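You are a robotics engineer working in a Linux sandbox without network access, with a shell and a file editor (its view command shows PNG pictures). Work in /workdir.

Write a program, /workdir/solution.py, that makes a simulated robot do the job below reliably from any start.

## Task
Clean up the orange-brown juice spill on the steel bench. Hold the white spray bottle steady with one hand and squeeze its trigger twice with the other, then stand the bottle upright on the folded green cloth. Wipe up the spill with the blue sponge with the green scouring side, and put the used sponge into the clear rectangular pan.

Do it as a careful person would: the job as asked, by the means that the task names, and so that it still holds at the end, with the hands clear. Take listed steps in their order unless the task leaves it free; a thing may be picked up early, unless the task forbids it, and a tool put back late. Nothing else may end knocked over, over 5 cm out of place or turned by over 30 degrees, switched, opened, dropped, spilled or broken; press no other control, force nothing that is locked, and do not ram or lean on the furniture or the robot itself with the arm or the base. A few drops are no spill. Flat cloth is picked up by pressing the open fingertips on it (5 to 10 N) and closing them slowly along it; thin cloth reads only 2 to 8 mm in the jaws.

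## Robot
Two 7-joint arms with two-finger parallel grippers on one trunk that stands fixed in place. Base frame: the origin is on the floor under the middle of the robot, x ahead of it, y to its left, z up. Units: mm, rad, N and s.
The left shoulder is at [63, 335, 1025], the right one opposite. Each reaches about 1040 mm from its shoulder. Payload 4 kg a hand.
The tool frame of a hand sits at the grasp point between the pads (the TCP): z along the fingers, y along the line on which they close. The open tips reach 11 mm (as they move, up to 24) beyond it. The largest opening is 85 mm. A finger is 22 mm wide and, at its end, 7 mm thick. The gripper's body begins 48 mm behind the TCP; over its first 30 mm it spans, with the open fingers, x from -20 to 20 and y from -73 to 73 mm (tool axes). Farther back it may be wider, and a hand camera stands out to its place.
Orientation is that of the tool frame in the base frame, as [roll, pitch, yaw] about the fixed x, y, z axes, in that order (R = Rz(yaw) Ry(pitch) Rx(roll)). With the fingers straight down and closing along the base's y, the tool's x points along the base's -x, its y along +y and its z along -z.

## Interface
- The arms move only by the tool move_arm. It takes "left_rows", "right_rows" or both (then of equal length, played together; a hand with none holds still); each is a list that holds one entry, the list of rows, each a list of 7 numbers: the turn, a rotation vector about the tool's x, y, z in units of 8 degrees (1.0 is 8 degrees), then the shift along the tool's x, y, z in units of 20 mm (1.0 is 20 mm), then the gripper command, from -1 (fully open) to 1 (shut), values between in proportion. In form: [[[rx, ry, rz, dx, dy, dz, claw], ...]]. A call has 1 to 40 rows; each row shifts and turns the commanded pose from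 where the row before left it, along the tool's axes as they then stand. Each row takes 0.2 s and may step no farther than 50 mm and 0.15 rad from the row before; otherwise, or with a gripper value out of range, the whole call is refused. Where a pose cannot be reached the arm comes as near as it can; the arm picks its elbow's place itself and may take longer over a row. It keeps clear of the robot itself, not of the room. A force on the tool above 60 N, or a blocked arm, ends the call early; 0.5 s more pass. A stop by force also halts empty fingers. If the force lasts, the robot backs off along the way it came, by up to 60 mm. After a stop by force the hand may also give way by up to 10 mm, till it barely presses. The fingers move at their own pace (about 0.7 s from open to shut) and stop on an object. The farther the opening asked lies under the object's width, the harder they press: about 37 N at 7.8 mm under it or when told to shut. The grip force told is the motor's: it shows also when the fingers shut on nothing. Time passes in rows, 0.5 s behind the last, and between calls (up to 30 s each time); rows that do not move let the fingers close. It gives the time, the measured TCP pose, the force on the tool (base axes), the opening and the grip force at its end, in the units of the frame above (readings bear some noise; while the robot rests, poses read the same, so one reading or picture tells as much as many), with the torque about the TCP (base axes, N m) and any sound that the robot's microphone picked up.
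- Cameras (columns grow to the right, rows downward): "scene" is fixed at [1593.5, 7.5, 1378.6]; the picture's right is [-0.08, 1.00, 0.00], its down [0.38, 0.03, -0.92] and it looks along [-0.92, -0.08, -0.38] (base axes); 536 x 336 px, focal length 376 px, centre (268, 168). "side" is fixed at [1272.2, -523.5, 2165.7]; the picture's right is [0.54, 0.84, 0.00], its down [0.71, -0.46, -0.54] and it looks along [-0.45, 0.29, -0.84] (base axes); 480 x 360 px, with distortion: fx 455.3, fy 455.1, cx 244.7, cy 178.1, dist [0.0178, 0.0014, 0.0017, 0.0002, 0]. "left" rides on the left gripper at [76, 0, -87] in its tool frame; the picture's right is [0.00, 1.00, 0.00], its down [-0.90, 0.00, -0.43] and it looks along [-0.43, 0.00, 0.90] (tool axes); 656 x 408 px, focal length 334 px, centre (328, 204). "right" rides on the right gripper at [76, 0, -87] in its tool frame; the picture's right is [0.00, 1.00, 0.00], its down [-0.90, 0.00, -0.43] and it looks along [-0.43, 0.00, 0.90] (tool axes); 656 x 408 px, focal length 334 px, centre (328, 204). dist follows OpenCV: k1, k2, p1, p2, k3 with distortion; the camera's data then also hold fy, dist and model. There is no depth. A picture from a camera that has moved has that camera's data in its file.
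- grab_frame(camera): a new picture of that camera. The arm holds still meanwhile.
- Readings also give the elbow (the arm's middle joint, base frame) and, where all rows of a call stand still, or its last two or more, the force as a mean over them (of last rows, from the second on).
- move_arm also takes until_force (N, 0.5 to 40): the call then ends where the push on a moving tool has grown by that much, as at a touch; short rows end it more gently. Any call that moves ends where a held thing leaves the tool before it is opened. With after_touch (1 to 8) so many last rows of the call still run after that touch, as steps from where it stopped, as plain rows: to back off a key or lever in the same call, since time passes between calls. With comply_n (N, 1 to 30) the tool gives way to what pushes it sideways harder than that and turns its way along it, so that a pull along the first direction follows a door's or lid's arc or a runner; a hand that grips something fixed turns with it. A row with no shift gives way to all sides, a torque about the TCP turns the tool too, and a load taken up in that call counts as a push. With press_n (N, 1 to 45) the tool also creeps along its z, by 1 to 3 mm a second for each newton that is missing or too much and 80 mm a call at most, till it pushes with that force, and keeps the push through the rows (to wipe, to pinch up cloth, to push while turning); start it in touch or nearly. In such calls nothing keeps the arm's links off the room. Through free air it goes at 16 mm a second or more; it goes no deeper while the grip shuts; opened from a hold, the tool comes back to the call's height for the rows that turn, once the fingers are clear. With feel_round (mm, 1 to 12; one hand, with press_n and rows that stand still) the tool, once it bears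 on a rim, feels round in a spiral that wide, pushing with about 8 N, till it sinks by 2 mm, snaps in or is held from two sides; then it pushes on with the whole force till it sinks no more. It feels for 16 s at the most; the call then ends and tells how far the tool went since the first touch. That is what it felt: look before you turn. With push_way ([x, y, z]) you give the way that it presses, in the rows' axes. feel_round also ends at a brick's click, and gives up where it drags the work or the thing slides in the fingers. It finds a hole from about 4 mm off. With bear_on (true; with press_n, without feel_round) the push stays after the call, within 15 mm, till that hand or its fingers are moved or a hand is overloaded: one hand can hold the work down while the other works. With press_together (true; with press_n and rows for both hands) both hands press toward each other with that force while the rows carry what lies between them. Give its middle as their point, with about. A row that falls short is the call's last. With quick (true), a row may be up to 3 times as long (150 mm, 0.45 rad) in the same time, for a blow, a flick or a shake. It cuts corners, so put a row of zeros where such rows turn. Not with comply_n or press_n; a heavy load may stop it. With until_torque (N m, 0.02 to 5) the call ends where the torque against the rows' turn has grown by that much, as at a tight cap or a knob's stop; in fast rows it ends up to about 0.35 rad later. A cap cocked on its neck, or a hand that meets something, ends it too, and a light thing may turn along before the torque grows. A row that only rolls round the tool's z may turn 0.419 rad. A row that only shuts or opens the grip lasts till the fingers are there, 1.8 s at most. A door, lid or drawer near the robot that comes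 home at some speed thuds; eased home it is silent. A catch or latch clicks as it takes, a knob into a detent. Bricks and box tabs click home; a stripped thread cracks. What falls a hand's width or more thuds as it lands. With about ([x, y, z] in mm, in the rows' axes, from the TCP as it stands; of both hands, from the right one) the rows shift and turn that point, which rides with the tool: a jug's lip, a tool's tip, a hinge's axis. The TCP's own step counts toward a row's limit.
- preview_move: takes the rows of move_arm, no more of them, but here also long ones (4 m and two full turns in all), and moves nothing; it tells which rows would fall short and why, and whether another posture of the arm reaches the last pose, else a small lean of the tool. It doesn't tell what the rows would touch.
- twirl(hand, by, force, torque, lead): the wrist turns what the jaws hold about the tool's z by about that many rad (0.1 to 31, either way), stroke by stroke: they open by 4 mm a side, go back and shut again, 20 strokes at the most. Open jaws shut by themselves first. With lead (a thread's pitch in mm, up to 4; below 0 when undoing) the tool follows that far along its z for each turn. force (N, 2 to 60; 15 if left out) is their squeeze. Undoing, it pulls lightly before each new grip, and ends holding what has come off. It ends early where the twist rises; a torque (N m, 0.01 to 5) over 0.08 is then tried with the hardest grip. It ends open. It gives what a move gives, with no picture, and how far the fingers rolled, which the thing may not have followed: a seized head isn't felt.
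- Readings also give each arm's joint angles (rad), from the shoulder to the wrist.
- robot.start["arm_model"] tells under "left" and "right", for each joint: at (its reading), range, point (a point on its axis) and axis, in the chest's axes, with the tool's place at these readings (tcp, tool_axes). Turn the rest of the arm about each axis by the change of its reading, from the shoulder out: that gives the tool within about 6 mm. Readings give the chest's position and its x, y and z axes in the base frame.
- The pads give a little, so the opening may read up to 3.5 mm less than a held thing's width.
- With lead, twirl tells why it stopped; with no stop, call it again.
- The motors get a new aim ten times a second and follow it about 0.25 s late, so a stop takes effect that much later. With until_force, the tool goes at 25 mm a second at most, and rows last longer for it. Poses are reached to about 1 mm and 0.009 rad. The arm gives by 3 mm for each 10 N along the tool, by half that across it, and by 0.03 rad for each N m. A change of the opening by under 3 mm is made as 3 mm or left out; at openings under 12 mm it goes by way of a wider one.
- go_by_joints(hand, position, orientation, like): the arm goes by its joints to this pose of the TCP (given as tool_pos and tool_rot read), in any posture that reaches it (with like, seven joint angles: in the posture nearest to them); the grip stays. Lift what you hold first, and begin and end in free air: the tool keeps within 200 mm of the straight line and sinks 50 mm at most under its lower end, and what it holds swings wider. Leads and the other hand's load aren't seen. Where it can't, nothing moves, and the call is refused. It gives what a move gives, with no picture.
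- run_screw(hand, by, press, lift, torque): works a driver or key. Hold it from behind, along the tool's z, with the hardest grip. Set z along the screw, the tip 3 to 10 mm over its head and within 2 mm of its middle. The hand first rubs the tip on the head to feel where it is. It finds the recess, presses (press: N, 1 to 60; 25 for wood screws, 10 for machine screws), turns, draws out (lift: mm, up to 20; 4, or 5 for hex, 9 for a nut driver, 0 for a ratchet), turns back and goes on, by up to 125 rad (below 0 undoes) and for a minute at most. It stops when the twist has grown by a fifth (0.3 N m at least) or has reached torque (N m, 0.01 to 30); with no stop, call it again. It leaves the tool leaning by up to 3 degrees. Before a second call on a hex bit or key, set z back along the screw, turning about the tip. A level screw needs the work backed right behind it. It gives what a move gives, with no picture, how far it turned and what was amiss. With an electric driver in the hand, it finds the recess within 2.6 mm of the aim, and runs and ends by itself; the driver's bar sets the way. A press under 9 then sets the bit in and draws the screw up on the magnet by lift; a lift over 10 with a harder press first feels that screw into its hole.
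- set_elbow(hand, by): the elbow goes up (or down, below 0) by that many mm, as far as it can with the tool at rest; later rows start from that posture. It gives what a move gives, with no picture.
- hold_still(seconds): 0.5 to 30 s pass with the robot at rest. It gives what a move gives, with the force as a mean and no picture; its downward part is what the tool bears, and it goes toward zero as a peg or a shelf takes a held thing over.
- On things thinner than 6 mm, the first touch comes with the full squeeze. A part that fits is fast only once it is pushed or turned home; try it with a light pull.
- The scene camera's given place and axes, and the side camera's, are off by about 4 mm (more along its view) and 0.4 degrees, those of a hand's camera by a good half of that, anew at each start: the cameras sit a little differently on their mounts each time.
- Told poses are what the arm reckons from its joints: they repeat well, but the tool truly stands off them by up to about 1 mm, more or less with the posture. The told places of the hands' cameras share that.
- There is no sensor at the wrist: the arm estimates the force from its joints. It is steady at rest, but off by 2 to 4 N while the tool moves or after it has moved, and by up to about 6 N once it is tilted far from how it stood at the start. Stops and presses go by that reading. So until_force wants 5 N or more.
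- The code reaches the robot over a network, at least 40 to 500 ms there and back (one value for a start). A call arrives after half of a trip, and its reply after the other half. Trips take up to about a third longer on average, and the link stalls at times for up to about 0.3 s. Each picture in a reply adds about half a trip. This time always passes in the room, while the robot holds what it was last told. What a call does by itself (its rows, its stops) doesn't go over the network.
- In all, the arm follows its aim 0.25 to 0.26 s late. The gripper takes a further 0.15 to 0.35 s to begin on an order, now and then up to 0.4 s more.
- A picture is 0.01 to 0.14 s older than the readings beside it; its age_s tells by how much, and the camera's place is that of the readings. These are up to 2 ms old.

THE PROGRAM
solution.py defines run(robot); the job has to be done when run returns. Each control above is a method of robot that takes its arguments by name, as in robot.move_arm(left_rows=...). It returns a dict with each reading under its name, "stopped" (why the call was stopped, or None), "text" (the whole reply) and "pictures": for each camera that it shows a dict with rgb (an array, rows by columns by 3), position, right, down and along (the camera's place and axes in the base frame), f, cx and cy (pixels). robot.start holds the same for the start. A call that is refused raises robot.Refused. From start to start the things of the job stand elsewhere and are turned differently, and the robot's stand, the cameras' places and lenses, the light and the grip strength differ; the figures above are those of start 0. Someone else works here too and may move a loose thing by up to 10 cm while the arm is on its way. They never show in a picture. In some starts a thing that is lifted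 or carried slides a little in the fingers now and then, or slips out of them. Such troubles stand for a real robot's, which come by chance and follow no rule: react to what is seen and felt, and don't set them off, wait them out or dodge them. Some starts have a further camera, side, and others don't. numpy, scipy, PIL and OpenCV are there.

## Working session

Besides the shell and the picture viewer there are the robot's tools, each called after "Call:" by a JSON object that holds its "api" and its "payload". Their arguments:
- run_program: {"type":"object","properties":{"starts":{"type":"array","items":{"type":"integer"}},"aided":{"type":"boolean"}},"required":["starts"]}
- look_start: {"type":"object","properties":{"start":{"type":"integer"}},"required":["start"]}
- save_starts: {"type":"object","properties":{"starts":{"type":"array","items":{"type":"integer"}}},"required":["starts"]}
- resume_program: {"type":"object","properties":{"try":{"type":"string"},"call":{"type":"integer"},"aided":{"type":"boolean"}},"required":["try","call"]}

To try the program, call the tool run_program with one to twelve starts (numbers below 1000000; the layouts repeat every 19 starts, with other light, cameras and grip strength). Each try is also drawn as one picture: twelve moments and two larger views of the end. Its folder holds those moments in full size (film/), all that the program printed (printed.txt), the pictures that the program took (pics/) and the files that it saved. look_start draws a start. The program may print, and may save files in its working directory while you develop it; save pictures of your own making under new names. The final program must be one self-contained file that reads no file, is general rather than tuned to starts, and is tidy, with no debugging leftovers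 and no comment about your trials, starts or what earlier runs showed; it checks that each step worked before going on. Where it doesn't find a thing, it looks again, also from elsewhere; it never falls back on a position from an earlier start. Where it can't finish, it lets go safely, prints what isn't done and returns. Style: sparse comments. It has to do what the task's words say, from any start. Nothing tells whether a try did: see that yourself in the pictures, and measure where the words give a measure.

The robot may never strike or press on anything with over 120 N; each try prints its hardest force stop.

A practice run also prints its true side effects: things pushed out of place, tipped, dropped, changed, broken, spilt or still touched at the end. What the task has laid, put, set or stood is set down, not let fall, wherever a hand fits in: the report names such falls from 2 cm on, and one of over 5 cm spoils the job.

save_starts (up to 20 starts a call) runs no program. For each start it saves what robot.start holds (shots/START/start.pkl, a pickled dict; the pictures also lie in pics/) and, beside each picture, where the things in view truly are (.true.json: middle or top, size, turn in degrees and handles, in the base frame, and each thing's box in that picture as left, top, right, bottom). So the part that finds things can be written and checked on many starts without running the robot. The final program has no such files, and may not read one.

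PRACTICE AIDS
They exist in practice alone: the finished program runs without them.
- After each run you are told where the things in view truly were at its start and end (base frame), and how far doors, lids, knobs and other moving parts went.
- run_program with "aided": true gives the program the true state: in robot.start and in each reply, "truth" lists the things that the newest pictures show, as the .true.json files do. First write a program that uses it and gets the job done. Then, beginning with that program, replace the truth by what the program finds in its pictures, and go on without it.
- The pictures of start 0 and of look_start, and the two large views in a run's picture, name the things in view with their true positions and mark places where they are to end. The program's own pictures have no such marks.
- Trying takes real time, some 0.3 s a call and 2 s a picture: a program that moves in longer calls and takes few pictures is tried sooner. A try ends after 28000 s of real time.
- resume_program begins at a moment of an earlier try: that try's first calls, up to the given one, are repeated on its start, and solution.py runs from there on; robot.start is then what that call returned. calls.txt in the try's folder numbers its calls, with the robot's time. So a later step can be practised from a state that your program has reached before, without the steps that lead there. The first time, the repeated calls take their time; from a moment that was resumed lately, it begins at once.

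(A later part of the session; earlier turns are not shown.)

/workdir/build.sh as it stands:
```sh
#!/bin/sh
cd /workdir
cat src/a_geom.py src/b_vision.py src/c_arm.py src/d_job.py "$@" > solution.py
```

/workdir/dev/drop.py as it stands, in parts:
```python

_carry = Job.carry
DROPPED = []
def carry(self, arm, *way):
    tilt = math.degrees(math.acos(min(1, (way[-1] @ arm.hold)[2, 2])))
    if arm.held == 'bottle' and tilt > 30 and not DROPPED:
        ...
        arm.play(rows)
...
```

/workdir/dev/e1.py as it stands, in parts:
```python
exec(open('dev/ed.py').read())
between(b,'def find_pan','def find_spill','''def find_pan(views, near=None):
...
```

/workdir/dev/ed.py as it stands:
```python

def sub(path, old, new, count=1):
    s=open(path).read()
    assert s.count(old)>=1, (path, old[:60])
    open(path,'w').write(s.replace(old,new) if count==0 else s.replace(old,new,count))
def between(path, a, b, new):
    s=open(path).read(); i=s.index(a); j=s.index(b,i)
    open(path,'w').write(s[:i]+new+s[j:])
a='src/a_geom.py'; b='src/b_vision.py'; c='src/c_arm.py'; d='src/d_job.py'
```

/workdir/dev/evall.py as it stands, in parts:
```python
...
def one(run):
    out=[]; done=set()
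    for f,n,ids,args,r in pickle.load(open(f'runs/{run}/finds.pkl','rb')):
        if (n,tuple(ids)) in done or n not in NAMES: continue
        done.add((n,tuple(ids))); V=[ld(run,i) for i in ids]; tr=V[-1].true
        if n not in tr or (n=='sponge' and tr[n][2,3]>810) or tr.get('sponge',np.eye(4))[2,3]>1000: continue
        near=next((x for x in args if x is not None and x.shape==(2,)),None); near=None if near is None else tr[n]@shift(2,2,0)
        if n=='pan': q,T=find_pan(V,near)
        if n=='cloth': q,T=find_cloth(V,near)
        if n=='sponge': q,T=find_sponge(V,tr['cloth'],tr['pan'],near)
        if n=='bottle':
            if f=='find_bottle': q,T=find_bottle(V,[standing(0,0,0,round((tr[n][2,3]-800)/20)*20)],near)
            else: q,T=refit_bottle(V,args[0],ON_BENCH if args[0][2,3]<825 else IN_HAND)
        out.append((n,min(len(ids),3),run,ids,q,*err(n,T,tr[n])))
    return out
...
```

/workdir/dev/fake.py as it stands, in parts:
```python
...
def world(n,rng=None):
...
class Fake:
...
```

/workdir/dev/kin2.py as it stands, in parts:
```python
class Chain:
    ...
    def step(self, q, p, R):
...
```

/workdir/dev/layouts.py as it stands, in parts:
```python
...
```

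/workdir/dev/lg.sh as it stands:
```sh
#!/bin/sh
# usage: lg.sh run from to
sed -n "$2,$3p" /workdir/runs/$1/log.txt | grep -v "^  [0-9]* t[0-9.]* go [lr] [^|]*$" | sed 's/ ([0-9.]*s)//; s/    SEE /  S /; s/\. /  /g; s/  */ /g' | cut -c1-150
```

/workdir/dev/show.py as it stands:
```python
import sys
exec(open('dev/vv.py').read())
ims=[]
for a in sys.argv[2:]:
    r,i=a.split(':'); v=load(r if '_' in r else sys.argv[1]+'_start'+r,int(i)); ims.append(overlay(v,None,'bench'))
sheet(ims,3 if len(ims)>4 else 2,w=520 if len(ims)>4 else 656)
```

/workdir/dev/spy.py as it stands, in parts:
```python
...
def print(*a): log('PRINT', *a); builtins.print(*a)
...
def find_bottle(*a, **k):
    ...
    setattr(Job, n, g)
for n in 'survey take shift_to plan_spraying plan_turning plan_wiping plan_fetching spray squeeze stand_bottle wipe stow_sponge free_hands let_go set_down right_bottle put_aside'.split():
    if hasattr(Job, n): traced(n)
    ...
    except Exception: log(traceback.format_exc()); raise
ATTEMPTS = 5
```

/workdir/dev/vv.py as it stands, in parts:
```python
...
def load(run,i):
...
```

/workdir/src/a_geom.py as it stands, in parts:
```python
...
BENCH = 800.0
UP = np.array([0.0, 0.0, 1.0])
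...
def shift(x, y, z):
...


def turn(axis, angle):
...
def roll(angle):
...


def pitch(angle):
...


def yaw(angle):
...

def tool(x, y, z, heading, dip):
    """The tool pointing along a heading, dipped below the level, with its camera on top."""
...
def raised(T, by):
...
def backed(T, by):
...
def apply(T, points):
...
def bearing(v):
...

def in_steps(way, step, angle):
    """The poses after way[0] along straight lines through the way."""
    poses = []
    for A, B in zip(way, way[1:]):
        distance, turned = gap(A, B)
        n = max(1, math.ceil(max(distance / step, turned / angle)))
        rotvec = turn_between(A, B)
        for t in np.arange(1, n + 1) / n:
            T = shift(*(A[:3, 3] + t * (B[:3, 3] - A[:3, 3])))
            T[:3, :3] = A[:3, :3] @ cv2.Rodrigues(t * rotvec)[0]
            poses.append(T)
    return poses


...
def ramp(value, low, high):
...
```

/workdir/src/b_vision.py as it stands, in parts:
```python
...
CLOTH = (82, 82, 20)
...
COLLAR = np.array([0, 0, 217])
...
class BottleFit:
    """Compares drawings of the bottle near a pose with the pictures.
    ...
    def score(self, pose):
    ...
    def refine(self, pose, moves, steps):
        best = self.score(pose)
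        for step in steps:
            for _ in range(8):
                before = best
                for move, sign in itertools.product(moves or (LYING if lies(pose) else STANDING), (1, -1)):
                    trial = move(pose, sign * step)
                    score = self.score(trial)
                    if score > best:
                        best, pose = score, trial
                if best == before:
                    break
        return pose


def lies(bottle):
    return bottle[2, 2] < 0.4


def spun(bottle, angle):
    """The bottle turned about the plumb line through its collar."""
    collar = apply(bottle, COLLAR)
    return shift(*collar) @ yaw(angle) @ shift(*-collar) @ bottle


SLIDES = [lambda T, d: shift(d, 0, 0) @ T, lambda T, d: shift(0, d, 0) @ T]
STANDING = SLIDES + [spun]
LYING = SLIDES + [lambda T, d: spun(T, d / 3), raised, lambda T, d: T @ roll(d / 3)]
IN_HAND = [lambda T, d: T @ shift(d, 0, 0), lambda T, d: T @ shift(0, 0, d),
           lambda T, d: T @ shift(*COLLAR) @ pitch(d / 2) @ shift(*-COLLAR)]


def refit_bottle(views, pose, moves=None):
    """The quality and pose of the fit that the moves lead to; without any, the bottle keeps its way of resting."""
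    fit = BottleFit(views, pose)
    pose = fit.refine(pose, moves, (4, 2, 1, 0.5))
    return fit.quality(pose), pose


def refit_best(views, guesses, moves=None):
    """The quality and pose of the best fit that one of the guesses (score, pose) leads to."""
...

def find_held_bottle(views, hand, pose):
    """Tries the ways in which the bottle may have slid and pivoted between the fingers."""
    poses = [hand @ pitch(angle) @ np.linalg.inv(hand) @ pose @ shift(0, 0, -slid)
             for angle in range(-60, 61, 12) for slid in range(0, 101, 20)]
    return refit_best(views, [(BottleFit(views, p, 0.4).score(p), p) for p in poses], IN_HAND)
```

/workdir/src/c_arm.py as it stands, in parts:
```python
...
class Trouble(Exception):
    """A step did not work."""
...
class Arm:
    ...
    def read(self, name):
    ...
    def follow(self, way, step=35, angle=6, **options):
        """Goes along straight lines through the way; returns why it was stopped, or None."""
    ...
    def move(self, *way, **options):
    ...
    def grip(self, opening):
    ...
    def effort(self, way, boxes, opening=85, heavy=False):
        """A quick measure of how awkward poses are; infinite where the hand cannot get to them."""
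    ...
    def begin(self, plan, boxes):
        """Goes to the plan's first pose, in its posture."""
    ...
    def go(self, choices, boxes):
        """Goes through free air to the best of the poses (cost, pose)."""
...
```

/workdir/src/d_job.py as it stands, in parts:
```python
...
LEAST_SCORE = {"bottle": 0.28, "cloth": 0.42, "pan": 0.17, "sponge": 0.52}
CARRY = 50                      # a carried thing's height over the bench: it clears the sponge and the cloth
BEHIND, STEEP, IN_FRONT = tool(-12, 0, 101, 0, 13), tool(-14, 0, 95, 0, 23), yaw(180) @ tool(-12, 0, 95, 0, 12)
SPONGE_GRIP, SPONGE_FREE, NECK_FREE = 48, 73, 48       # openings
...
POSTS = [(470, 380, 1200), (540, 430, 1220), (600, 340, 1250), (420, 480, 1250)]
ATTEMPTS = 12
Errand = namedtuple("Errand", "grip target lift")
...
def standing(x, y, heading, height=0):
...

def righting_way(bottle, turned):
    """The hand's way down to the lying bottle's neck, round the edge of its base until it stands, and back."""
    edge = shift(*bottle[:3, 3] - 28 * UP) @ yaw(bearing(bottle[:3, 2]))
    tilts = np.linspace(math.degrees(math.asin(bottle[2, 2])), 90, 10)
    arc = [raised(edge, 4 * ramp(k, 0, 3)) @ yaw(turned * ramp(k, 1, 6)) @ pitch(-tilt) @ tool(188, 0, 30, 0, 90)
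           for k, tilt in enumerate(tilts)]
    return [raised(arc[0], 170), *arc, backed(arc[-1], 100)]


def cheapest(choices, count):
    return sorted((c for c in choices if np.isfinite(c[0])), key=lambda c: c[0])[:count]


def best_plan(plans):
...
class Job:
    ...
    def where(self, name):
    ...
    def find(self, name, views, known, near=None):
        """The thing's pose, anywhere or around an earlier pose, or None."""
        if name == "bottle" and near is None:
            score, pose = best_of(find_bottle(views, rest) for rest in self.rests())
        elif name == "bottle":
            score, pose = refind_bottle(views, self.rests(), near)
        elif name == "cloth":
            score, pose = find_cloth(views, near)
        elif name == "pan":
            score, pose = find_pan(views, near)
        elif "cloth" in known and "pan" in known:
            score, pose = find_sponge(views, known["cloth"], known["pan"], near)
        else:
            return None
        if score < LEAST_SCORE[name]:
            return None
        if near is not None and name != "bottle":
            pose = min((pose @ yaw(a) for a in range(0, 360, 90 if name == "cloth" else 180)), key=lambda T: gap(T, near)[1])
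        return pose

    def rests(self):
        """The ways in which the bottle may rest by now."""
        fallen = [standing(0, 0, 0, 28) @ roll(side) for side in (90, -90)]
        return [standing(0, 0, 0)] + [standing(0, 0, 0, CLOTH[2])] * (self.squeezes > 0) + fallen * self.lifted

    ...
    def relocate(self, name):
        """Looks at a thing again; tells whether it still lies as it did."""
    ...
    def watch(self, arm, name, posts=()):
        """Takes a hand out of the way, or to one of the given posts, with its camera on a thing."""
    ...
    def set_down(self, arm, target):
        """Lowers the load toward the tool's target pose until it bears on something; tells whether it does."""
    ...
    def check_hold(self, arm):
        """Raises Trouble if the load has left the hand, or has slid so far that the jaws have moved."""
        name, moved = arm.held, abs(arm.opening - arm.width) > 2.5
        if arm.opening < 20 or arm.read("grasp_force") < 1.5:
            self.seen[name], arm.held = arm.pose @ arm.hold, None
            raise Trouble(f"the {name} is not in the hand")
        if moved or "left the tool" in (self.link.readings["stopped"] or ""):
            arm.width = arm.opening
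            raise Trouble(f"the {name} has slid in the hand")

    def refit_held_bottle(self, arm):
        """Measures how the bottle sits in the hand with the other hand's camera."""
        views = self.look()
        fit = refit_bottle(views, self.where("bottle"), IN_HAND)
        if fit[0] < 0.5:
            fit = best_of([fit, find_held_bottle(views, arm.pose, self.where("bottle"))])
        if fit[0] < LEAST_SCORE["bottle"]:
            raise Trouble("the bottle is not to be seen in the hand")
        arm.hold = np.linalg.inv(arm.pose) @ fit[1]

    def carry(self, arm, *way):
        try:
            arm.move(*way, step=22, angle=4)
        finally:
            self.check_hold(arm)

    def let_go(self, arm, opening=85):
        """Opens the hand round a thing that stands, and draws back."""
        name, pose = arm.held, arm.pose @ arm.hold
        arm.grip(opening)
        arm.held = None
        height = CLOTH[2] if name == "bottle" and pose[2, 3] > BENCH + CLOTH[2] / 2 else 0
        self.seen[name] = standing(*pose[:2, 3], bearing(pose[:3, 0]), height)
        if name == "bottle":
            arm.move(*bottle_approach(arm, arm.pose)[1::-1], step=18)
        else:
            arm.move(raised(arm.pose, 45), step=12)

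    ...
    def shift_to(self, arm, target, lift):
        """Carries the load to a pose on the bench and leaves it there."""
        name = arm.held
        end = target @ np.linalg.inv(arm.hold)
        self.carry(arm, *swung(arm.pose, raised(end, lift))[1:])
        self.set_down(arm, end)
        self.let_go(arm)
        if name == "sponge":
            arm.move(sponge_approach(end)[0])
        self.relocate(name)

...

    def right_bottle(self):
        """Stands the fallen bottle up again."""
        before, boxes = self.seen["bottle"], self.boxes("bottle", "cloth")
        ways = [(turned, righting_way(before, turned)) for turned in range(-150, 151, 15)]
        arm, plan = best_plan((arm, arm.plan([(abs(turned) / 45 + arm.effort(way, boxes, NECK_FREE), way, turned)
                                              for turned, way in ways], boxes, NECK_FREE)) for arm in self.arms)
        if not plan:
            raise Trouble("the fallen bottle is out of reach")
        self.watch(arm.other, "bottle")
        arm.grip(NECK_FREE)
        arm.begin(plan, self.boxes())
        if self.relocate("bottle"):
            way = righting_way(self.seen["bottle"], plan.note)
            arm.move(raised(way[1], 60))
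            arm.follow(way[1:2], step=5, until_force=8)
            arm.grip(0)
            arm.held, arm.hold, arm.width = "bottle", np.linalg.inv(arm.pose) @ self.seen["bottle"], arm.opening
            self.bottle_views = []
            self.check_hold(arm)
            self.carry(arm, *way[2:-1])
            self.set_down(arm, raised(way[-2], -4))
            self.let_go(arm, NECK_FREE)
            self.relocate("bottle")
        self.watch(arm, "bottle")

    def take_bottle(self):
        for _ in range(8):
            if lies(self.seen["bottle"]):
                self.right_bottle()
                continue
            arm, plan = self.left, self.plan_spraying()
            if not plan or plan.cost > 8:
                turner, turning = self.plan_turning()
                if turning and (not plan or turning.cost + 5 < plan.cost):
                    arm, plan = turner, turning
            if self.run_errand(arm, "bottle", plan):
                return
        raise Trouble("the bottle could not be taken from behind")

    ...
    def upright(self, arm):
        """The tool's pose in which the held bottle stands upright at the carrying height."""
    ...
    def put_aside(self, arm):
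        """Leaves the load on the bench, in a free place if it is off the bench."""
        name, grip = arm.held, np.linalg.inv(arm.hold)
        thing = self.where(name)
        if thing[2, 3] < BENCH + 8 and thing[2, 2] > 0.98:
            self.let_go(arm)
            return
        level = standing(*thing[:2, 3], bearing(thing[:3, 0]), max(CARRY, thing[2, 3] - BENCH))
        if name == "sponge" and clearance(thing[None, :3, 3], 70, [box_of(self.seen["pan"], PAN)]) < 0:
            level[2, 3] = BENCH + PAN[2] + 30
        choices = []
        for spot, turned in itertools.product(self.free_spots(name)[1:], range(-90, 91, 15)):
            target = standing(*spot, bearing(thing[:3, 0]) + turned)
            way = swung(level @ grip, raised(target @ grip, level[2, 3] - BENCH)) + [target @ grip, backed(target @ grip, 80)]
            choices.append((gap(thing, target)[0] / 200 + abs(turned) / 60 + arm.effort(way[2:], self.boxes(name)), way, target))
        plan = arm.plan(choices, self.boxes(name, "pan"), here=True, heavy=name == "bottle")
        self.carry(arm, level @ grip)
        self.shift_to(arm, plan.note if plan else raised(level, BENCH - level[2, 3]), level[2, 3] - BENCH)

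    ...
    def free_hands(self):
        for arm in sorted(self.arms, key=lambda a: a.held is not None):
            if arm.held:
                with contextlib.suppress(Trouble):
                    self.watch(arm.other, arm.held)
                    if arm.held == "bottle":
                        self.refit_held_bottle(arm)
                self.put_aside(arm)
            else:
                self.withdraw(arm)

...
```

```bash
cd /workdir && cat > dev/t.py <<'E'
exec(open('dev/ed.py').read())
between(d,"def righting_way(","def cheapest(",'''def lowest_point(bottle):
    """Where the edge of the bottle's base is lowest."""
    down = -bottle[2, :2] * (54, 29)
    return apply(bottle, [*(down * (54, 29) / max(np.linalg.norm(down), 1e-6)), 0])


def righting_way(bottle, turned, lean, cant):
    """The hand's way down to the lying bottle's neck, round the edge of its base until it stands, and back."""
    edge = shift(*lowest_point(bottle)) @ yaw(bearing(bottle[:3, 2]))
    neck = shift(188, 0, np.linalg.norm((bottle - edge)[:3, 3]))
    grasp = backed(neck @ roll(cant) @ tool(0, 0, 0, 0, 90 + lean), 3 + abs(cant) / 5)
    tilts = np.linspace(math.degrees(math.asin(bottle[2, 2])), 90, 10)
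    arc = [raised(edge, 4 * ramp(k, 0, 3)) @ yaw(turned * ramp(k, 1, 6)) @ pitch(-tilt) @ grasp
           for k, tilt in enumerate(tilts)]
    return [raised(backed(arc[0], 80), 90), backed(arc[0], 60), *arc, backed(arc[-1], 100)]


''')
between(d,"    def right_bottle(self):","    def take_bottle(",'''    def plan_righting(self):
        boxes = self.boxes("bottle", "cloth")
        ways = [(abs(turned) / 45 + abs(lean) / 15 + abs(cant) / 25, (turned, lean, cant)) for turned, lean, cant
                in itertools.product(range(-150, 151, 30), (-12, 0, 15), (0, -20, 20, -35, 35))]
        ways = [(cost, righting_way(self.seen["bottle"], *style), style) for cost, style in ways]
        return best_plan((arm, arm.plan([(cost + arm.effort(way, boxes, NECK_FREE), way, style)
                                         for cost, way, style in ways], boxes, NECK_FREE)) for arm in self.arms)

    def right_bottle(self):
        """Stands the fallen bottle up again."""
        arm, plan = self.plan_righting()
        if not plan:
            raise Trouble("the fallen bottle is out of reach")
        self.watch(arm.other, "bottle")
        arm.grip(NECK_FREE)
        arm.begin(plan, self.boxes())
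        if self.relocate("bottle"):
            way = righting_way(self.seen["bottle"], *plan.note)
            arm.move(way[1])
            arm.follow(way[2:3], step=5, until_force=8)
            arm.grip(0)
            arm.held, arm.hold, arm.width = "bottle", np.linalg.inv(arm.pose) @ self.seen["bottle"], arm.opening
            self.bottle_views = []
            self.check_hold(arm)
            self.carry(arm, *way[3:-1])
            self.set_down(arm, raised(way[-2], -4))
            self.let_go(arm, NECK_FREE)
            self.relocate("bottle")
        self.watch(arm, "bottle")

''')
sub(d,"fallen = [standing(0, 0, 0, 28) @ roll(side) for side in (90, -90)]","fallen = [standing(0, 0, 0, 28) @ roll(side) for side in (90, -90)] + [standing(0, 0, 0, 53) @ pitch(89)]")
sub(d,"        if score < LEAST_SCORE[name]:","        if score < LEAST_SCORE[name] or (name == \"bottle\" and lies(pose) and score < 0.42):")
sub(b,"lambda T, d: T @ roll(d / 3)]","lambda T, d: T @ roll(d / 3), lambda T, d: T @ yaw(d)]")
between(b,"def find_held_bottle(","@@END@@",'') if False else None
s=open(b).read(); i=s.index("def find_held_bottle(")
open(b,'w').write(s[:i]+'''def find_held_bottle(views, hand, pose):
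    """Tries the ways in which the bottle may have slid and pivoted between the fingers."""
    def pivot(T, about):
        return hand @ about @ np.linalg.inv(hand) @ T

    moves = IN_HAND[:2] + [lambda T, d, axis=axis: pivot(T, turn(axis, d / 2)) for axis in range(3)]
    fit = BottleFit(views, pose, 0.3, 150)
    poses = [pivot(pose @ shift(0, 0, -slid), roll(a) @ pitch(b) @ yaw(c)) for slid, a, b, c
             in itertools.product(range(0, 91, 15), (-12, 0, 12), range(-50, 51, 10), range(-16, 17, 8))]
    return refit_best(views, [(fit.score(p), p) for p in poses], moves)
''')
between(d,'''        if thing[2, 3] < BENCH + 8 and''','''        level = standing(''','''        foot = lowest_point(thing) if name == "bottle" else thing[:3, 3]
        if foot[2] < BENCH + (CLOTH[2] + 10 if name == "bottle" else 8):
            level = shift(*foot) @ levelling(thing) @ shift(*-foot) @ arm.pose
            arm.follow([level], step=8, angle=3)
            arm.follow([raised(level, BENCH - foot[2] - 3)], step=4, until_force=6)
            self.let_go(arm)
            return
''')
sub(a,"def in_steps(",'''def levelling(T):
    """The shortest turn that sets a pose's z axis upright."""
    axis = np.cross(T[:3, 2], UP)
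    R = np.eye(4)
    R[:3, :3] = cv2.Rodrigues(axis * math.acos(min(T[2, 2], 1)) / max(np.linalg.norm(axis), 1e-9))[0]
    return R


def in_steps(''')
sub(d,"arm.move(*way, step=22, angle=4)","arm.move(*way, step=16, angle=3.5)")
sub('dev/spy.py',"set_down right_bottle","set_down plan_righting right_bottle")
E
python dev/t.py; cat > dev/t1.py <<'E'
import sys
sys.argv=['x']
exec(open('dev/fake.py').read().split("if __name__")[0])
globals().update(camera_offset=lambda *a:0,View=lambda *a:0)
W,pts=world(0); del W['sponge']; F=Fake(W); J=Job(F); J.seen=dict(W)
for arm in J.arms: arm.go([(0,tool(470,arm.out*380,1200,-45*arm.out,15))],J.boxes())
for x,y in((830,206),(700,230),(650,50),(700,100)):
  o=[]
  for h in range(-180,180,30):
    B=standing(x,y,h,28)@pitch(90)@yaw(90); J.seen['bottle']=B
    arm,p=J.plan_righting(); o.append(f'{h}:'+(f'{arm.side[0]}{p.cost:.0f}' if p else '-'))
  print(x,y,*o)
E
time python dev/t1.py; cat > dev/t2.py <<'E'
exec(open('dev/vv.py').read())
V=[load('021_start39',i) for i in range(8,12)]
t=time.time(); q,T=find_bottle(V,standing(0,0,0,53)@pitch(89)); print(q,apply(T,(1.5,0,135)),bearing(T[:3,2]),time.time()-t)
v=load('021_start53',8); print(v.tr['bottle'])
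hand=tool(690,28,956,10,13); pose=hand@np.linalg.inv(BEHIND)
t=time.time(); q,T=find_held_bottle([v],hand,pose); print(q,apply(T,(1.5,0,135)),bearing(T[:3,0]),math.degrees(math.acos(T[2,2])),lowest_point(T),time.time()-t)
E
python dev/t2.py
```

```text
830 206 -180:l5 -150:l4 -120:l3 -90:l3 -60:- -30:- 0:- 30:- 60:l5 90:l4 120:l4 150:l5
700 230 -180:l5 -150:l3 -120:l2 -90:l2 -60:l3 -30:- 0:- 30:l5 60:l3 90:l4 120:l4 150:r4
650 50 -180:r3 -150:l3 -120:l3 -90:l4 -60:r3 -30:r3 0:l9 30:l4 60:l3 90:l4 120:r3 150:r3
700 100 -180:r5 -150:l3 -120:l3 -90:l3 -60:r4 -30:r6 0:- 30:l5 60:l3 90:l4 120:r3 150:r3
0.4759212875708212 [734.1   7.3 854.3] -74.99934671179594 3.1777055263519287
{'name': 'spray bottle', 'centre': [695.0, 29.0, 937.0], 'size': [111.0, 58.0, 270.0], 'yaw': -160.0, 'tilt': 9, 'foot_top_z': [799.0, 1075.0]}
0.36800174223996013 [699.7  29.2 936.1] 25.188516517829715 8.758213076410865 [678.5  25.5 797.8] 0.5988147258758545
real	0m28.263s
user	0m28.018s
sys	0m0.108s
```

```bash
cd /workdir && cat > dev/t.py <<'E'
exec(open('dev/ed.py').read())
sub(b,"itertools.product(range(0, 91, 15), (-12, 0, 12)","itertools.product(range(-45, 46, 15), (-12, 0, 12)")
sub(d,'''            arm.width = arm.opening
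            raise Trouble(f"the {name} has slid in the hand")
''','''            arm.width = arm.opening
            if name == "bottle" and moved:
                arm.hold = arm.hold @ shift(0, 0, BENCH - lowest_point(self.where(name))[2])
            raise Trouble(f"the {name} has slid in the hand")
''')
E
python dev/t.py; ./build.sh dev/spy.py dev/drop.py; python dev/fake.py 0 3 11 | grep -v "^    "
```

```text
0/None b(619,17,-106) s(662,171,172) c(713,416,-141) p(672,-497,-33) cpu3 t155  
3/None b(649,229,6) s(704,71,157) c(671,434,-165) p(749,-336,-88) cpu6 t192  
11/None b(624,105,-57) s(770,5,136) c(667,572,-161) p(720,-409,91) cpu3 t157  
3 of 3
```

Call:
{"api": "run_program", "payload": {"starts": [38,39,53,51], "aided": true}}

```text
start 38: the program ran to its end; ended at 398 s after 183 calls; force stops 0; side effects: none; picture: runs/022_start38/film.png
truly, at the start (base frame, mm): spray bottle middle [619.0, 17.0, 935.0], turned 74.0 degrees; spray bottle trigger middle [609.0, -18.0, 1025.0], turned to -0.0 degrees (shut 0.0, open 20.0); folded cleaning cloth middle [713.0, 416.0, 810.0], turned -141.0 degrees; sponge middle [662.0, 171.0, 816.0]; returns pan middle [672.0, -497.0, 850.0], turned -33.0 degrees
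truly, at the end (base frame, mm): spray bottle middle [716.0, 412.0, 955.0], turned 136.0 degrees; spray bottle trigger middle [743.0, 387.0, 1045.0], turned to -0.0 degrees (shut 0.0, open 20.0); folded cleaning cloth middle [713.0, 416.0, 810.0], turned -141.0 degrees; sponge middle [674.0, -495.0, 820.0]; returns pan middle [672.0, -497.0, 850.0], turned -33.0 degrees
truly, parts that move: spray bottle trigger turns from 0 (shut) to 20 (open) degrees: -0 at the start, -0 to 20 on the way, -0 at the end; thermometer button slides from 0 (shut) to 3 (open) mm: -0 at the start, -0 to -0 on the way, -0 at the end; sealer switch turns from -22 (shut) to 22 (open) degrees: -22 at the start, -22 to -22 on the way, -22 at the end; printer switch turns from -22 (shut) to 22 (open) degrees: -22 at the start, -22 to -22 on the way, -22 at the end; print button slides from 0 (shut) to 3 (open) mm: -0 at the start, -0 to -0 on the way, -0 at the end; deli scale tare button slides from 0 (shut) to 2 (open) mm: -0 at the start, -0 to -0 on the way, -0 at the end
Trouble: the bottle is not in the hand.
The job is done.

start 39: the program ran to its end; ended at 399 s after 175 calls; force stops 0; side effects: none; picture: runs/022_start39/film.png
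truly, at the start (base frame, mm): spray bottle middle [676.0, 152.0, 935.0], turned 92.0 degrees; spray bottle trigger middle [678.0, 116.0, 1025.0], turned to -0.0 degrees (shut 0.0, open 20.0); folded cleaning cloth middle [772.0, 398.0, 810.0], turned 176.0 degrees; sponge middle [659.0, -231.0, 816.0]; returns pan middle [749.0, -454.0, 850.0], turned -111.0 degrees
truly, at the end (base frame, mm): spray bottle middle [776.0, 390.0, 955.0], turned 133.0 degrees; spray bottle trigger middle [801.0, 364.0, 1045.0], turned to -0.0 degrees (shut 0.0, open 20.0); folded cleaning cloth middle [772.0, 398.0, 810.0], turned 176.0 degrees; sponge middle [753.0, -455.0, 820.0]; returns pan middle [749.0, -454.0, 850.0], turned -111.0 degrees; thermometer button middle [985.0, -57.0, 819.0], slid to -0.0 (shut 0.0, open 3.0); probe thermometer middle [985.0, -136.0, 809.0], turned -90.0 degrees
truly, parts that move: spray bottle trigger turns from 0 (shut) to 20 (open) degrees: -0 at the start, -0 to 20 on the way, -0 at the end; thermometer button slides from 0 (shut) to 3 (open) mm: -0 at the start, -0 to -0 on the way, -0 at the end; print button slides from 0 (shut) to 3 (open) mm: -0 at the start, -0 to -0 on the way, -0 at the end; sealer switch turns from -22 (shut) to 22 (open) degrees: -22 at the start, -22 to -22 on the way, -22 at the end; deli scale tare button slides from 0 (shut) to 2 (open) mm: -0 at the start, -0 to -0 on the way, -0 at the end; printer switch turns from -22 (shut) to 22 (open) degrees: -22 at the start, -22 to -22 on the way, -22 at the end
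Taking it again: the bottle has slid in the hand.
Taking it again: the bottle has slid in the hand.
Trouble: the bottle is not in the hand.
The job is done.

start 53: the program ran to its end; ended at 312 s after 107 calls; force stops 0; side effects: spray cleaner tipped; spray cleaner was dropped, not set down; sponge was laid on the spill, not wiped over it; picture: runs/022_start53/film.png
truly, at the start (base frame, mm): spray bottle middle [698.0, -25.0, 935.0], turned -148.0 degrees; spray bottle trigger middle [729.0, -5.0, 1025.0], turned to -0.0 degrees (shut 0.0, open 20.0); folded cleaning cloth middle [662.0, 345.0, 810.0], turned 107.0 degrees; sponge middle [629.0, -174.0, 816.0]; returns pan middle [759.0, -346.0, 850.0], turned -9.0 degrees
truly, at the end (base frame, mm): spray bottle middle [837.0, 124.0, 828.0], turned 33.0 degrees; spray bottle trigger middle [855.0, 29.0, 828.0], turned to -0.0 degrees (shut 0.0, open 20.0); folded cleaning cloth middle [662.0, 345.0, 810.0], turned 107.0 degrees; sponge middle [629.0, -174.0, 816.0]; returns pan middle [759.0, -346.0, 850.0], turned -9.0 degrees; fresh cut alpine reserve wedge middle [932.0, 169.0, 816.0], turned 100.0 degrees; thermometer button middle [935.0, -7.0, 819.0], slid to -0.0 (shut 0.0, open 3.0); probe thermometer middle [935.0, -86.0, 809.0], turned -90.0 degrees; fresh cut baby swiss wedge middle [928.0, 341.0, 818.0], turned -80.0 degrees; printer switch middle [1138.0, 23.0, 931.0], turned to -22.0 degrees (shut -22.0, open 22.0); print button middle [1142.0, -53.0, 923.0], slid to -0.0 (shut 0.0, open 3.0); sealer switch middle [1084.0, 355.0, 866.0], turned to -22.0 degrees (shut -22.0, open 22.0)
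truly, parts that move: spray bottle trigger turns from 0 (shut) to 20 (open) degrees: -0 at the start, -0 to -0 on the way, -0 at the end; printer switch turns from -22 (shut) to 22 (open) degrees: -22 at the start, -22 to -22 on the way, -22 at the end; thermometer button slides from 0 (shut) to 3 (open) mm: -0 at the start, -0 to -0 on the way, -0 at the end; sealer switch turns from -22 (shut) to 22 (open) degrees: -22 at the start, -22 to -22 on the way, -22 at the end; print button slides from 0 (shut) to 3 (open) mm: -0 at the start, -0 to -0 on the way, -0 at the end; printer lid turns from 0 (shut) to 80 (open) degrees: -0 at the start, -0 to -0 on the way, -0 at the end
Trouble: the bottle is not in the hand.
Trouble: the bottle is not in the hand.
Trouble: the left hand did not arrive: stopped in row 2 (left hand): the arm was blocked; the commanded pose is now the measured one.
Trouble: the bottle is not in the hand.
Not done: squeezing the trigger twice; standing the bottle on the cloth; wiping up the spill; putting the sponge into the pan.

start 51: the program ran to its end; ended at 354 s after 143 calls; force stops 0; side effects: none; picture: runs/022_start51/film.png
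truly, at the start (base frame, mm): spray bottle middle [683.0, 76.0, 935.0], turned 161.0 degrees; spray bottle trigger middle [718.0, 65.0, 1025.0], turned to -0.0 degrees (shut 0.0, open 20.0); folded cleaning cloth middle [712.0, 431.0, 810.0], turned -9.0 degrees; sponge middle [626.0, -132.0, 816.0]; returns pan middle [663.0, -397.0, 850.0], turned 25.0 degrees
truly, at the end (base frame, mm): spray bottle middle [717.0, 427.0, 955.0], turned 135.0 degrees; spray bottle trigger middle [743.0, 401.0, 1045.0], turned to -0.0 degrees (shut 0.0, open 20.0); folded cleaning cloth middle [712.0, 431.0, 810.0], turned -9.0 degrees; sponge middle [667.0, -400.0, 820.0]; returns pan middle [663.0, -397.0, 850.0], turned 25.0 degrees
truly, parts that move: spray bottle trigger turns from 0 (shut) to 20 (open) degrees: -0 at the start, -0 to 20 on the way, -0 at the end; thermometer button slides from 0 (shut) to 3 (open) mm: -0 at the start, -0 to -0 on the way, -0 at the end; sealer switch turns from -22 (shut) to 22 (open) degrees: -22 at the start, -22 to -22 on the way, -22 at the end; printer switch turns from -22 (shut) to 22 (open) degrees: -22 at the start, -22 to -22 on the way, -22 at the end; print button slides from 0 (shut) to 3 (open) mm: -0 at the start, -0 to -0 on the way, -0 at the end; deli scale tare button slides from 0 (shut) to 2 (open) mm: -0 at the start, -0 to -0 on the way, -0 at the end
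Trouble: the bottle is not in the hand.
The job is done.
```

```bash
cd /workdir; n=$(grep -n "DROP" runs/022_start53/log.txt | cut -d: -f1); dev/lg.sh 022_start53 $n 200 | grep -v "find_cloth\|find_pan\|find_sponge\| w0.0 \|S find_bottle bottle .* q-\?0.[0-3]" | cut -c1-170 | head -70
```

```text
DROP at 32 False
 lying {'name': 'spray bottle', 'centre': [795.0, 127.0, 827.0], 'size': [111.0, 58.0, 270.0], 'yaw': 22.0, 'tilt': 91, 'foot_top_z': [795.0, 859.0]}
 30 t88.3 mo6 l [706 241 966] F[-1 1 0] w85.1 g0.0 | bottle [795 127 827] y22 t91 lev1616 
PRINT Trouble: the bottle is not in the hand.
> free_hands
 32 t92.1 mo1 l [706 241 965] F[-1 1 1] w85.1 g0.1 
 33 t95.2 mo11 l [ 700 321 1109] F[-1 0 2] w85.1 g0.0 
> survey
 S find_bottle bottle v[8, 9, 10, 11] q0.41 at [ 895.8 -559.1 840 ] 17 err 737.0 -4.5
 S find_bottle bottle v[8, 9, 10, 11] q0.54 LYING centre [797.8 127.3 823.7] true [795.0, 127.0, 827.0] axis -69 up [-1.0, -0.02]
> right_bottle
> plan_righting
 plan cost 2.6
 46 t140.2 mo1 l [ 470 380 1200] F[-2 2 2] w48.8 g0.1 
 S refind_bottle bottle v[12, 13] q0.69 LYING centre [797.9 130.9 824.6] true [795.0, 127.0, 827.0] axis -69 up [-1.0, -0.02]
 S refit_bottle bottle v[8, 9, 10, 11, 12, 13] q0.55 LYING centre [796.9 128.9 826.2] true [795.0, 127.0, 827.0] axis -69 up [-1.0, -0.02]
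 51 t152.1 mo3 l [782 66 883] F[-2 0 2] w48.8 g0.0 
 52 t155.5 mo13 l [813 76 836] F[-4 1 4] w48.8 g0.2 
 53 t157.5 mo1 l [813 76 834] F[-1 -2 1] w30.7 g43.0 
PRINT Trouble: the bottle is not in the hand.
> free_hands
 55 t161.6 mo1 l [804 103 906] F[-2 0 1] w85.1 g0.1 
 56 t164.5 mo10 l [ 732 111 1059] F[-2 1 0] w85.1 g0.0 
> survey
 57 t167.7 mo11 l [ 650 280 1200] F[-2 0 1] w85.1 g0.0 
 S find_bottle bottle v[14, 15, 16, 17] q0.56 LYING centre [811.1 137.5 824.6] true [810.0, 138.0, 827.0] axis -63 up [-1.0, -0.02]
> right_bottle
> plan_righting
 plan cost 3.7
 68 t203.2 mo1 l [ 470 380 1200] F[-3 -1 -1] w47.5 g0.1 
 S refind_bottle bottle v[18, 19] q0.68 LYING centre [812.3 141.1 823.3] true [810.0, 138.0, 827.0] axis -62 up [-1.0, -0.02]
 S refit_bottle bottle v[14, 15, 16, 17, 18, 19] q0.54 LYING centre [811.5 139.2 825.9] true [810.0, 138.0, 827.0] axis -63 up [-1.0, -0.01]
 73 t214.6 mo3 l [794 87 883] F[-4 0 1] w47.5 g0.1 
 74 t218.1 mo13 l [829 89 837] F[-5 1 6] w47.5 g0.2 
 75 t219.8 mo1 l [830 89 835] F[-1 -1 3] w30.7 g43.2 
 76 t226.1 mo27 l [ 728 289 1008] F[ 0 -1 21] w30.7 g43.4 | bottle [738 281 956] y30 t3 lev1341 
 77 t227.9 mo2 l [ 729 289 1008] F[-2 1 -1] w30.7 g42.6 lev1342 row 2 (left hand): the arm was blocked
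PRINT Trouble: the left hand did not arrive: stopped in row 2 (left hand): the arm was blocked; the commanded pose is now the measured one.
> free_hands
 S refit_bottle bottle v[20] q0.40 at [758.1 289.5 817.1] -150 err 13.1 -0.5
 S refit_bottle bottle v[20] q0.41 at [752.4 287.2 818.3] -145 err 7.0 5.3
> put_aside left
 80 t231.6 mo2 l [ 740 290 1008] F[-4 0 4] w30.7 g42.6 | bottle [747 282 956] y30 t1 lev1355 
 81 t233.2 mo6 l [ 741 290 1008] F[-3 0 2] w30.7 g42.9 lev1356 row 3 (left hand): TOUCH
> let_go left
 82 t235.9 mo1 l [ 740 291 1006] F[-2 1 1] w85.1 g0.1 | bottle [816 110 828] y20 t91 lev1356 
 83 t239.4 mo13 l [ 618 354 1099] F[-4 3 -1] w85.1 g0.0 
> survey
 S find_bottle bottle v[21, 22, 23, 24] q0.58 LYING centre [816.8 110 824.6] true [816.0, 110.0, 828.0] axis -70 up [-1.0, -0.0]
> right_bottle
> plan_righting
 plan cost 3.4
 97 t287.3 mo1 l [ 471 380 1200] F[-3 -1 0] w48.5 g0.1 
 S refind_bottle bottle v[25, 26] q0.68 LYING centre [818.4 112.8 825.6] true [816.0, 110.0, 828.0] axis -69 up [-1.0, -0.02]
 S refit_bottle bottle v[21, 22, 23, 24, 25, 26] q0.55 LYING centre [819.1 111.4 825.4] true [816.0, 110.0, 828.0] axis -71 up [-1.0, -0.01]
 102 t299.6 mo4 l [801 64 882] F[-4 0 0] w48.5 g0.0 
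 103 t303.1 mo13 l [836 63 837] F[-6 -1 6] w48.5 g0.2 
 104 t304.8 mo1 l [836 62 834] F[-6 0 3] w30.7 g43.1 | bottle [819 111 827] y21 t91 
PRINT Trouble: the bottle is not in the hand.
> free_hands
 106 t308.9 mo1 l [830 87 897] F[-3 1 0] w85.1 g0.0 
 107 t312.1 mo11 l [ 754 114 1042] F[-3 0 0] w85.1 g0.1 
PRINT Not done: squeezing the trigger twice; standing the bottle on the cloth; wiping up the spill; putting the sponge into the pan.
```

```bash
cd /workdir && for s in 38 39; do n=$(grep -n "> right_bottle" runs/022_start$s/log.txt | head -1 | cut -d: -f1); dev/lg.sh 022_start$s $n $((n+26)) | cut -c1-150; echo; done
```

```text
> right_bottle
> plan_righting
 plan cost 3.0
 37 t102.8 mo2 r [ 470 -381 1201] F[ 1 1 -2] w0.0 g27.1 
 38 t104.2 mo1 l [ 470 380 1199] F[1 0 2] w48.3 g0.0 
 S refind_bottle bottle v[12, 13] q0.67 LYING centre [790 59.9 824.6] true [788.0, 58.0, 827.0] axis -117 up [-1.0, -0.01]
 S refit_bottle bottle v[8, 9, 10, 11, 12, 13] q0.57 LYING centre [789.9 58.7 825.9] true [788.0, 58.0, 827.0] axis -117 up [-1.0, 0.0]
 42 t110.6 mo4 l [727 30 884] F[1 0 1] w48.3 g0.0 
 43 t113.7 mo12 l [758 16 834] F[ 0 -1 1] w48.3 g0.0 
 44 t114.9 mo1 l [758 15 836] F[ 1 -2 3] w31.2 g33.8 
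 45 t122.0 mo32 l [842 219 988] F[ 2 -1 2] w31.2 g33.8 | bottle [848 208 936] y5 t1 lev1597 
> set_down left
 46 t123.3 mo4 l [842 219 988] F[2 0 3] w31.2 g33.6 lev1598 row 4 (left hand): TOUCH
> let_go left
 47 t124.6 mo1 l [841 219 988] F[1 1 2] w48.3 g0.0 | bottle [850 207 935] y6 t0 lev1595 
 48 t128.0 mo14 l [ 754 330 1108] F[0 2 2] w48.3 g0.1 
 S refind_bottle bottle v[14, 15] q0.55 at [852.6 209 800 ] -170 err 2.2 4.3
 S refit_bottle bottle v[14, 15] q0.55 at [852.6 209 800 ] -170 err 2.2 4.3
 51 t131.4 mo9 l [ 470 381 1200] F[1 0 1] w48.3 g0.1 
> plan_spraying
 plan cost None
> plan_turning
 plan cost 6.7
 52 t133.5 mo1 r [ 470 -381 1200] F[ 2 1 -2] w0.0 g27.2 
> take left bottle
 53 t134.7 mo1 l [ 470 381 1200] F[1 0 0] w85.2 g0.1 

> right_bottle
> plan_righting
 plan cost 4.3
 73 t163.2 mo3 l [ 470 380 1200] F[ 5 3 -2] w0.0 g34.3 
 74 t164.8 mo1 r [ 471 -380 1200] F[0 1 0] w48.1 g0.1 
 S refind_bottle bottle v[24, 25] q0.53 LYING centre [729.7 7.9 855.4] true [729.0, 7.0, 853.0] axis -75 up [0.04, 0.02]
 S refit_bottle bottle v[20, 21, 22, 23, 24, 25] q0.48 LYING centre [730.1 8.4 854.4] true [729.0, 7.0, 853.0] axis -75 up [-0.01, 0.02]
 79 t175.5 mo4 r [704 -53 915] F[-1 0 -1] w48.1 g0.0 
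 80 t179.0 mo13 r [738 -44 864] F[0 0 0] w48.1 g0.0 
 81 t180.4 mo1 r [738 -45 864] F[0 0 0] w30.8 g42.8 
 82 t187.6 mo32 r [649 178 997] F[ 1 -2 3] w30.4 g42.4 | bottle [667 172 940] y136 t10 lev1757 
 83 t188.7 mo1 r [649 178 997] F[ 2 -2 8] w30.4 g43.2 lev1757 
> set_down right
 84 t190.3 mo5 r [650 178 996] F[ 0 -4 -3] w30.4 g42.9 | bottle [667 171 940] y137 t10 lev1756 row 4 (right hand): TOUCH
> let_go right
 85 t192.2 mo1 r [650 177 997] F[ 0 -1 -1] w48.4 g0.2 | bottle [688 160 935] y130 t0 lev1756 
 86 t195.8 mo14 r [ 512 205 1114] F[0 1 0] w48.4 g0.0 
 S refind_bottle bottle v[26, 27] q0.59 at [686.9 161.8 800 ] -49 err 0.7 1.5
 S refit_bottle bottle v[26, 27] q0.59 at [686.4 162.3 800 ] -49 err 1.3 1.1
> plan_spraying
 plan cost 1.5
 92 t214.7 mo1 r [ 471 -380 1200] F[-1 0 0] w48.4 g0.0 
```

```bash
cd /workdir && grep "^  54 t\|^  105 t" runs/022_start53/log.txt | cut -c1-200; grep -h "PRINT\|left the tool" runs/022_start39/log.txt | cut -c1-170; python dev/show.py 022 53:12 53:13 >/dev/null
```

```text
  54 t159.8 mo27 l [804 103 905] F[-2 -1  0] w0.0 g34.2 | bottle [810 138 827] y27 t91 lev1670 row 7 (left hand): the held thing left the tool
  105 t306.8 mo27 l [829  87 897] F[-3  1  0] w0.0 g28.2 | bottle [837 124 828] y33 t91 lev1704 row 6 (left hand): the held thing left the tool
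  23 t57.0 mo4 l [678 169 951] F[ 4  4 -2] w45.5 g14.7 | bottle [679 153 935] y96 t1 lev1403 row 4 (left hand): the held thing left the tool
PRINT Taking it again: the bottle has slid in the hand.
PRINT Taking it again: the bottle has slid in the hand.
PRINT Trouble: the bottle is not in the hand.
PRINT The job is done.
```

```bash
cd /workdir && cat > dev/t.py <<'E'
exec(open('dev/ed.py').read())
between(b,"def lies(bottle):","def refit_bottle(",'''def lies(bottle):
    return bottle[2, 2] < 0.95


def spun(bottle, angle, axis=UP):
    """The bottle turned about a line through its collar."""
    return turned_about(bottle, apply(bottle, COLLAR), axis * math.radians(angle))


def resting_moves(bottle):
    """The ways in which a fit may move the bottle, as functions of a pose and a step."""
    slides = [lambda T, d: shift(d, 0, 0) @ T, lambda T, d: shift(0, d, 0) @ T]
    if not lies(bottle):
        return slides + [spun]
    return slides + [lambda T, d: spun(T, d / 3), raised, lambda T, d: T @ roll(d / 3), lambda T, d: T @ yaw(d)]


def held_moves(hand):
    x, y, z = hand[:3, :3].T
    return [lambda T, d: shift(*d * x) @ T, lambda T, d: shift(*d * z) @ T, lambda T, d: spun(T, d / 2, y)]


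''')
sub(b,"moves or (LYING if lies(pose) else STANDING)","moves or resting_moves(pose)")
sub(b,"moves = IN_HAND[:2] + [lambda T, d, axis=axis: pivot(T, turn(axis, d / 2)) for axis in range(3)]","moves = held_moves(hand) + [lambda T, d: pivot(T, roll(d / 2)), lambda T, d: pivot(T, yaw(d / 2))]")
between(a,"def levelling(T):","def in_steps(",'''def turned_about(T, point, rotvec):
    R = np.eye(4)
    R[:3, :3] = cv2.Rodrigues(np.asarray(rotvec, float))[0]
    return shift(*point) @ R @ shift(*-point) @ T


''')
sub(d,"refit_bottle(views, self.where(\"bottle\"), IN_HAND)","refit_bottle(views, self.where(\"bottle\"), held_moves(arm.pose))")
sub(d,"level = shift(*foot) @ levelling(thing) @ shift(*-foot) @ arm.pose","""lean = math.acos(min(thing[2, 2], 1))
            level = turned_about(arm.pose, foot, np.cross(thing[:3, 2], UP) / np.sinc(lean / math.pi))""")
sub(d,'''    """The hand's way down to the lying bottle's neck, round the edge of its base until it stands, and back."""''','''    """The hand's way down to the lying bottle's neck, and round the edge of its base until it hangs upright."""''')
sub(d,'''    arc = [raised(edge, 4 * ramp(k, 0, 3)) @ yaw(turned * ramp(k, 1, 6)) @ pitch(-tilt) @ grasp
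           for k, tilt in enumerate(tilts)]
    return [raised(backed(arc[0], 80), 90), backed(arc[0], 60), *arc, backed(arc[-1], 100)]
''','''    lifts = np.interp(range(10), (0, 3, 6, 9), (0, 4, 8, CARRY))
    arc = [raised(edge, lifts[k]) @ yaw(turned * ramp(k, 1, 6)) @ pitch(-tilts[k]) @ grasp for k in range(10)]
    return [raised(backed(arc[0], 80), 90), backed(arc[0], 60), *arc]
''')
sub(d,'''            self.carry(arm, *way[3:-1])
            self.set_down(arm, raised(way[-2], -4))
            self.let_go(arm, NECK_FREE)
            self.relocate("bottle")
''','''            self.carry(arm, *way[3:])
            self.put_aside(arm)
''')
sub(d,'''    def let_go(self, arm, opening=85):''','''    def let_go(self, arm, opening=None):''')
sub(d,'''        arm.grip(opening)
        arm.held = None
        height''','''        arm.grip(opening or (NECK_FREE if arm.opening < 36 else 85))
        arm.held = None
        height''')
sub(d,'''                with contextlib.suppress(Trouble):
                    self.watch(arm.other, arm.held)
                    if arm.held == "bottle":
                        self.refit_held_bottle(arm)
                self.put_aside(arm)
''','''                self.put_aside(arm)
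''')
sub(d,'''        name, grip = arm.held, np.linalg.inv(arm.hold)
        thing = self.where(name)
''','''        name = arm.held
        with contextlib.suppress(Trouble):
            self.watch(arm.other, name)
            if name == "bottle":
                self.refit_held_bottle(arm)
        thing, grip = self.where(name), np.linalg.inv(arm.hold)
''')
sub(d,"ATTEMPTS = 12","ATTEMPTS = 16")
sub('dev/spy.py',"ATTEMPTS = 5","ATTEMPTS = 8")
sub('dev/evall.py',"ON_BENCH if args[0][2,3]<825 else IN_HAND","None")
E
python dev/t.py; python dev/t2.py; ./build.sh dev/spy.py dev/drop.py; python dev/fake.py 0 3 11 | grep -v "^    "
```

```text
0.4759212875708212 [734.1   7.3 854.3] -74.99934671179594 3.5144433975219727
{'name': 'spray bottle', 'centre': [695.0, 29.0, 937.0], 'size': [111.0, 58.0, 270.0], 'yaw': -160.0, 'tilt': 9, 'foot_top_z': [799.0, 1075.0]}
0.37346470424201467 [701.   31.1 934.2] 24.762636306173476 9.01960085286142 [682.3  28.8 796. ] 0.6540830135345459
0/None b(619,17,-106) s(662,171,172) c(713,416,-141) p(672,-497,-33) cpu3 t155  
3/None b(649,229,6) s(704,71,157) c(671,434,-165) p(749,-336,-88) cpu7 t192  
11/None b(624,105,-57) s(770,5,136) c(667,572,-161) p(720,-409,91) cpu4 t157  
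3 of 3
```

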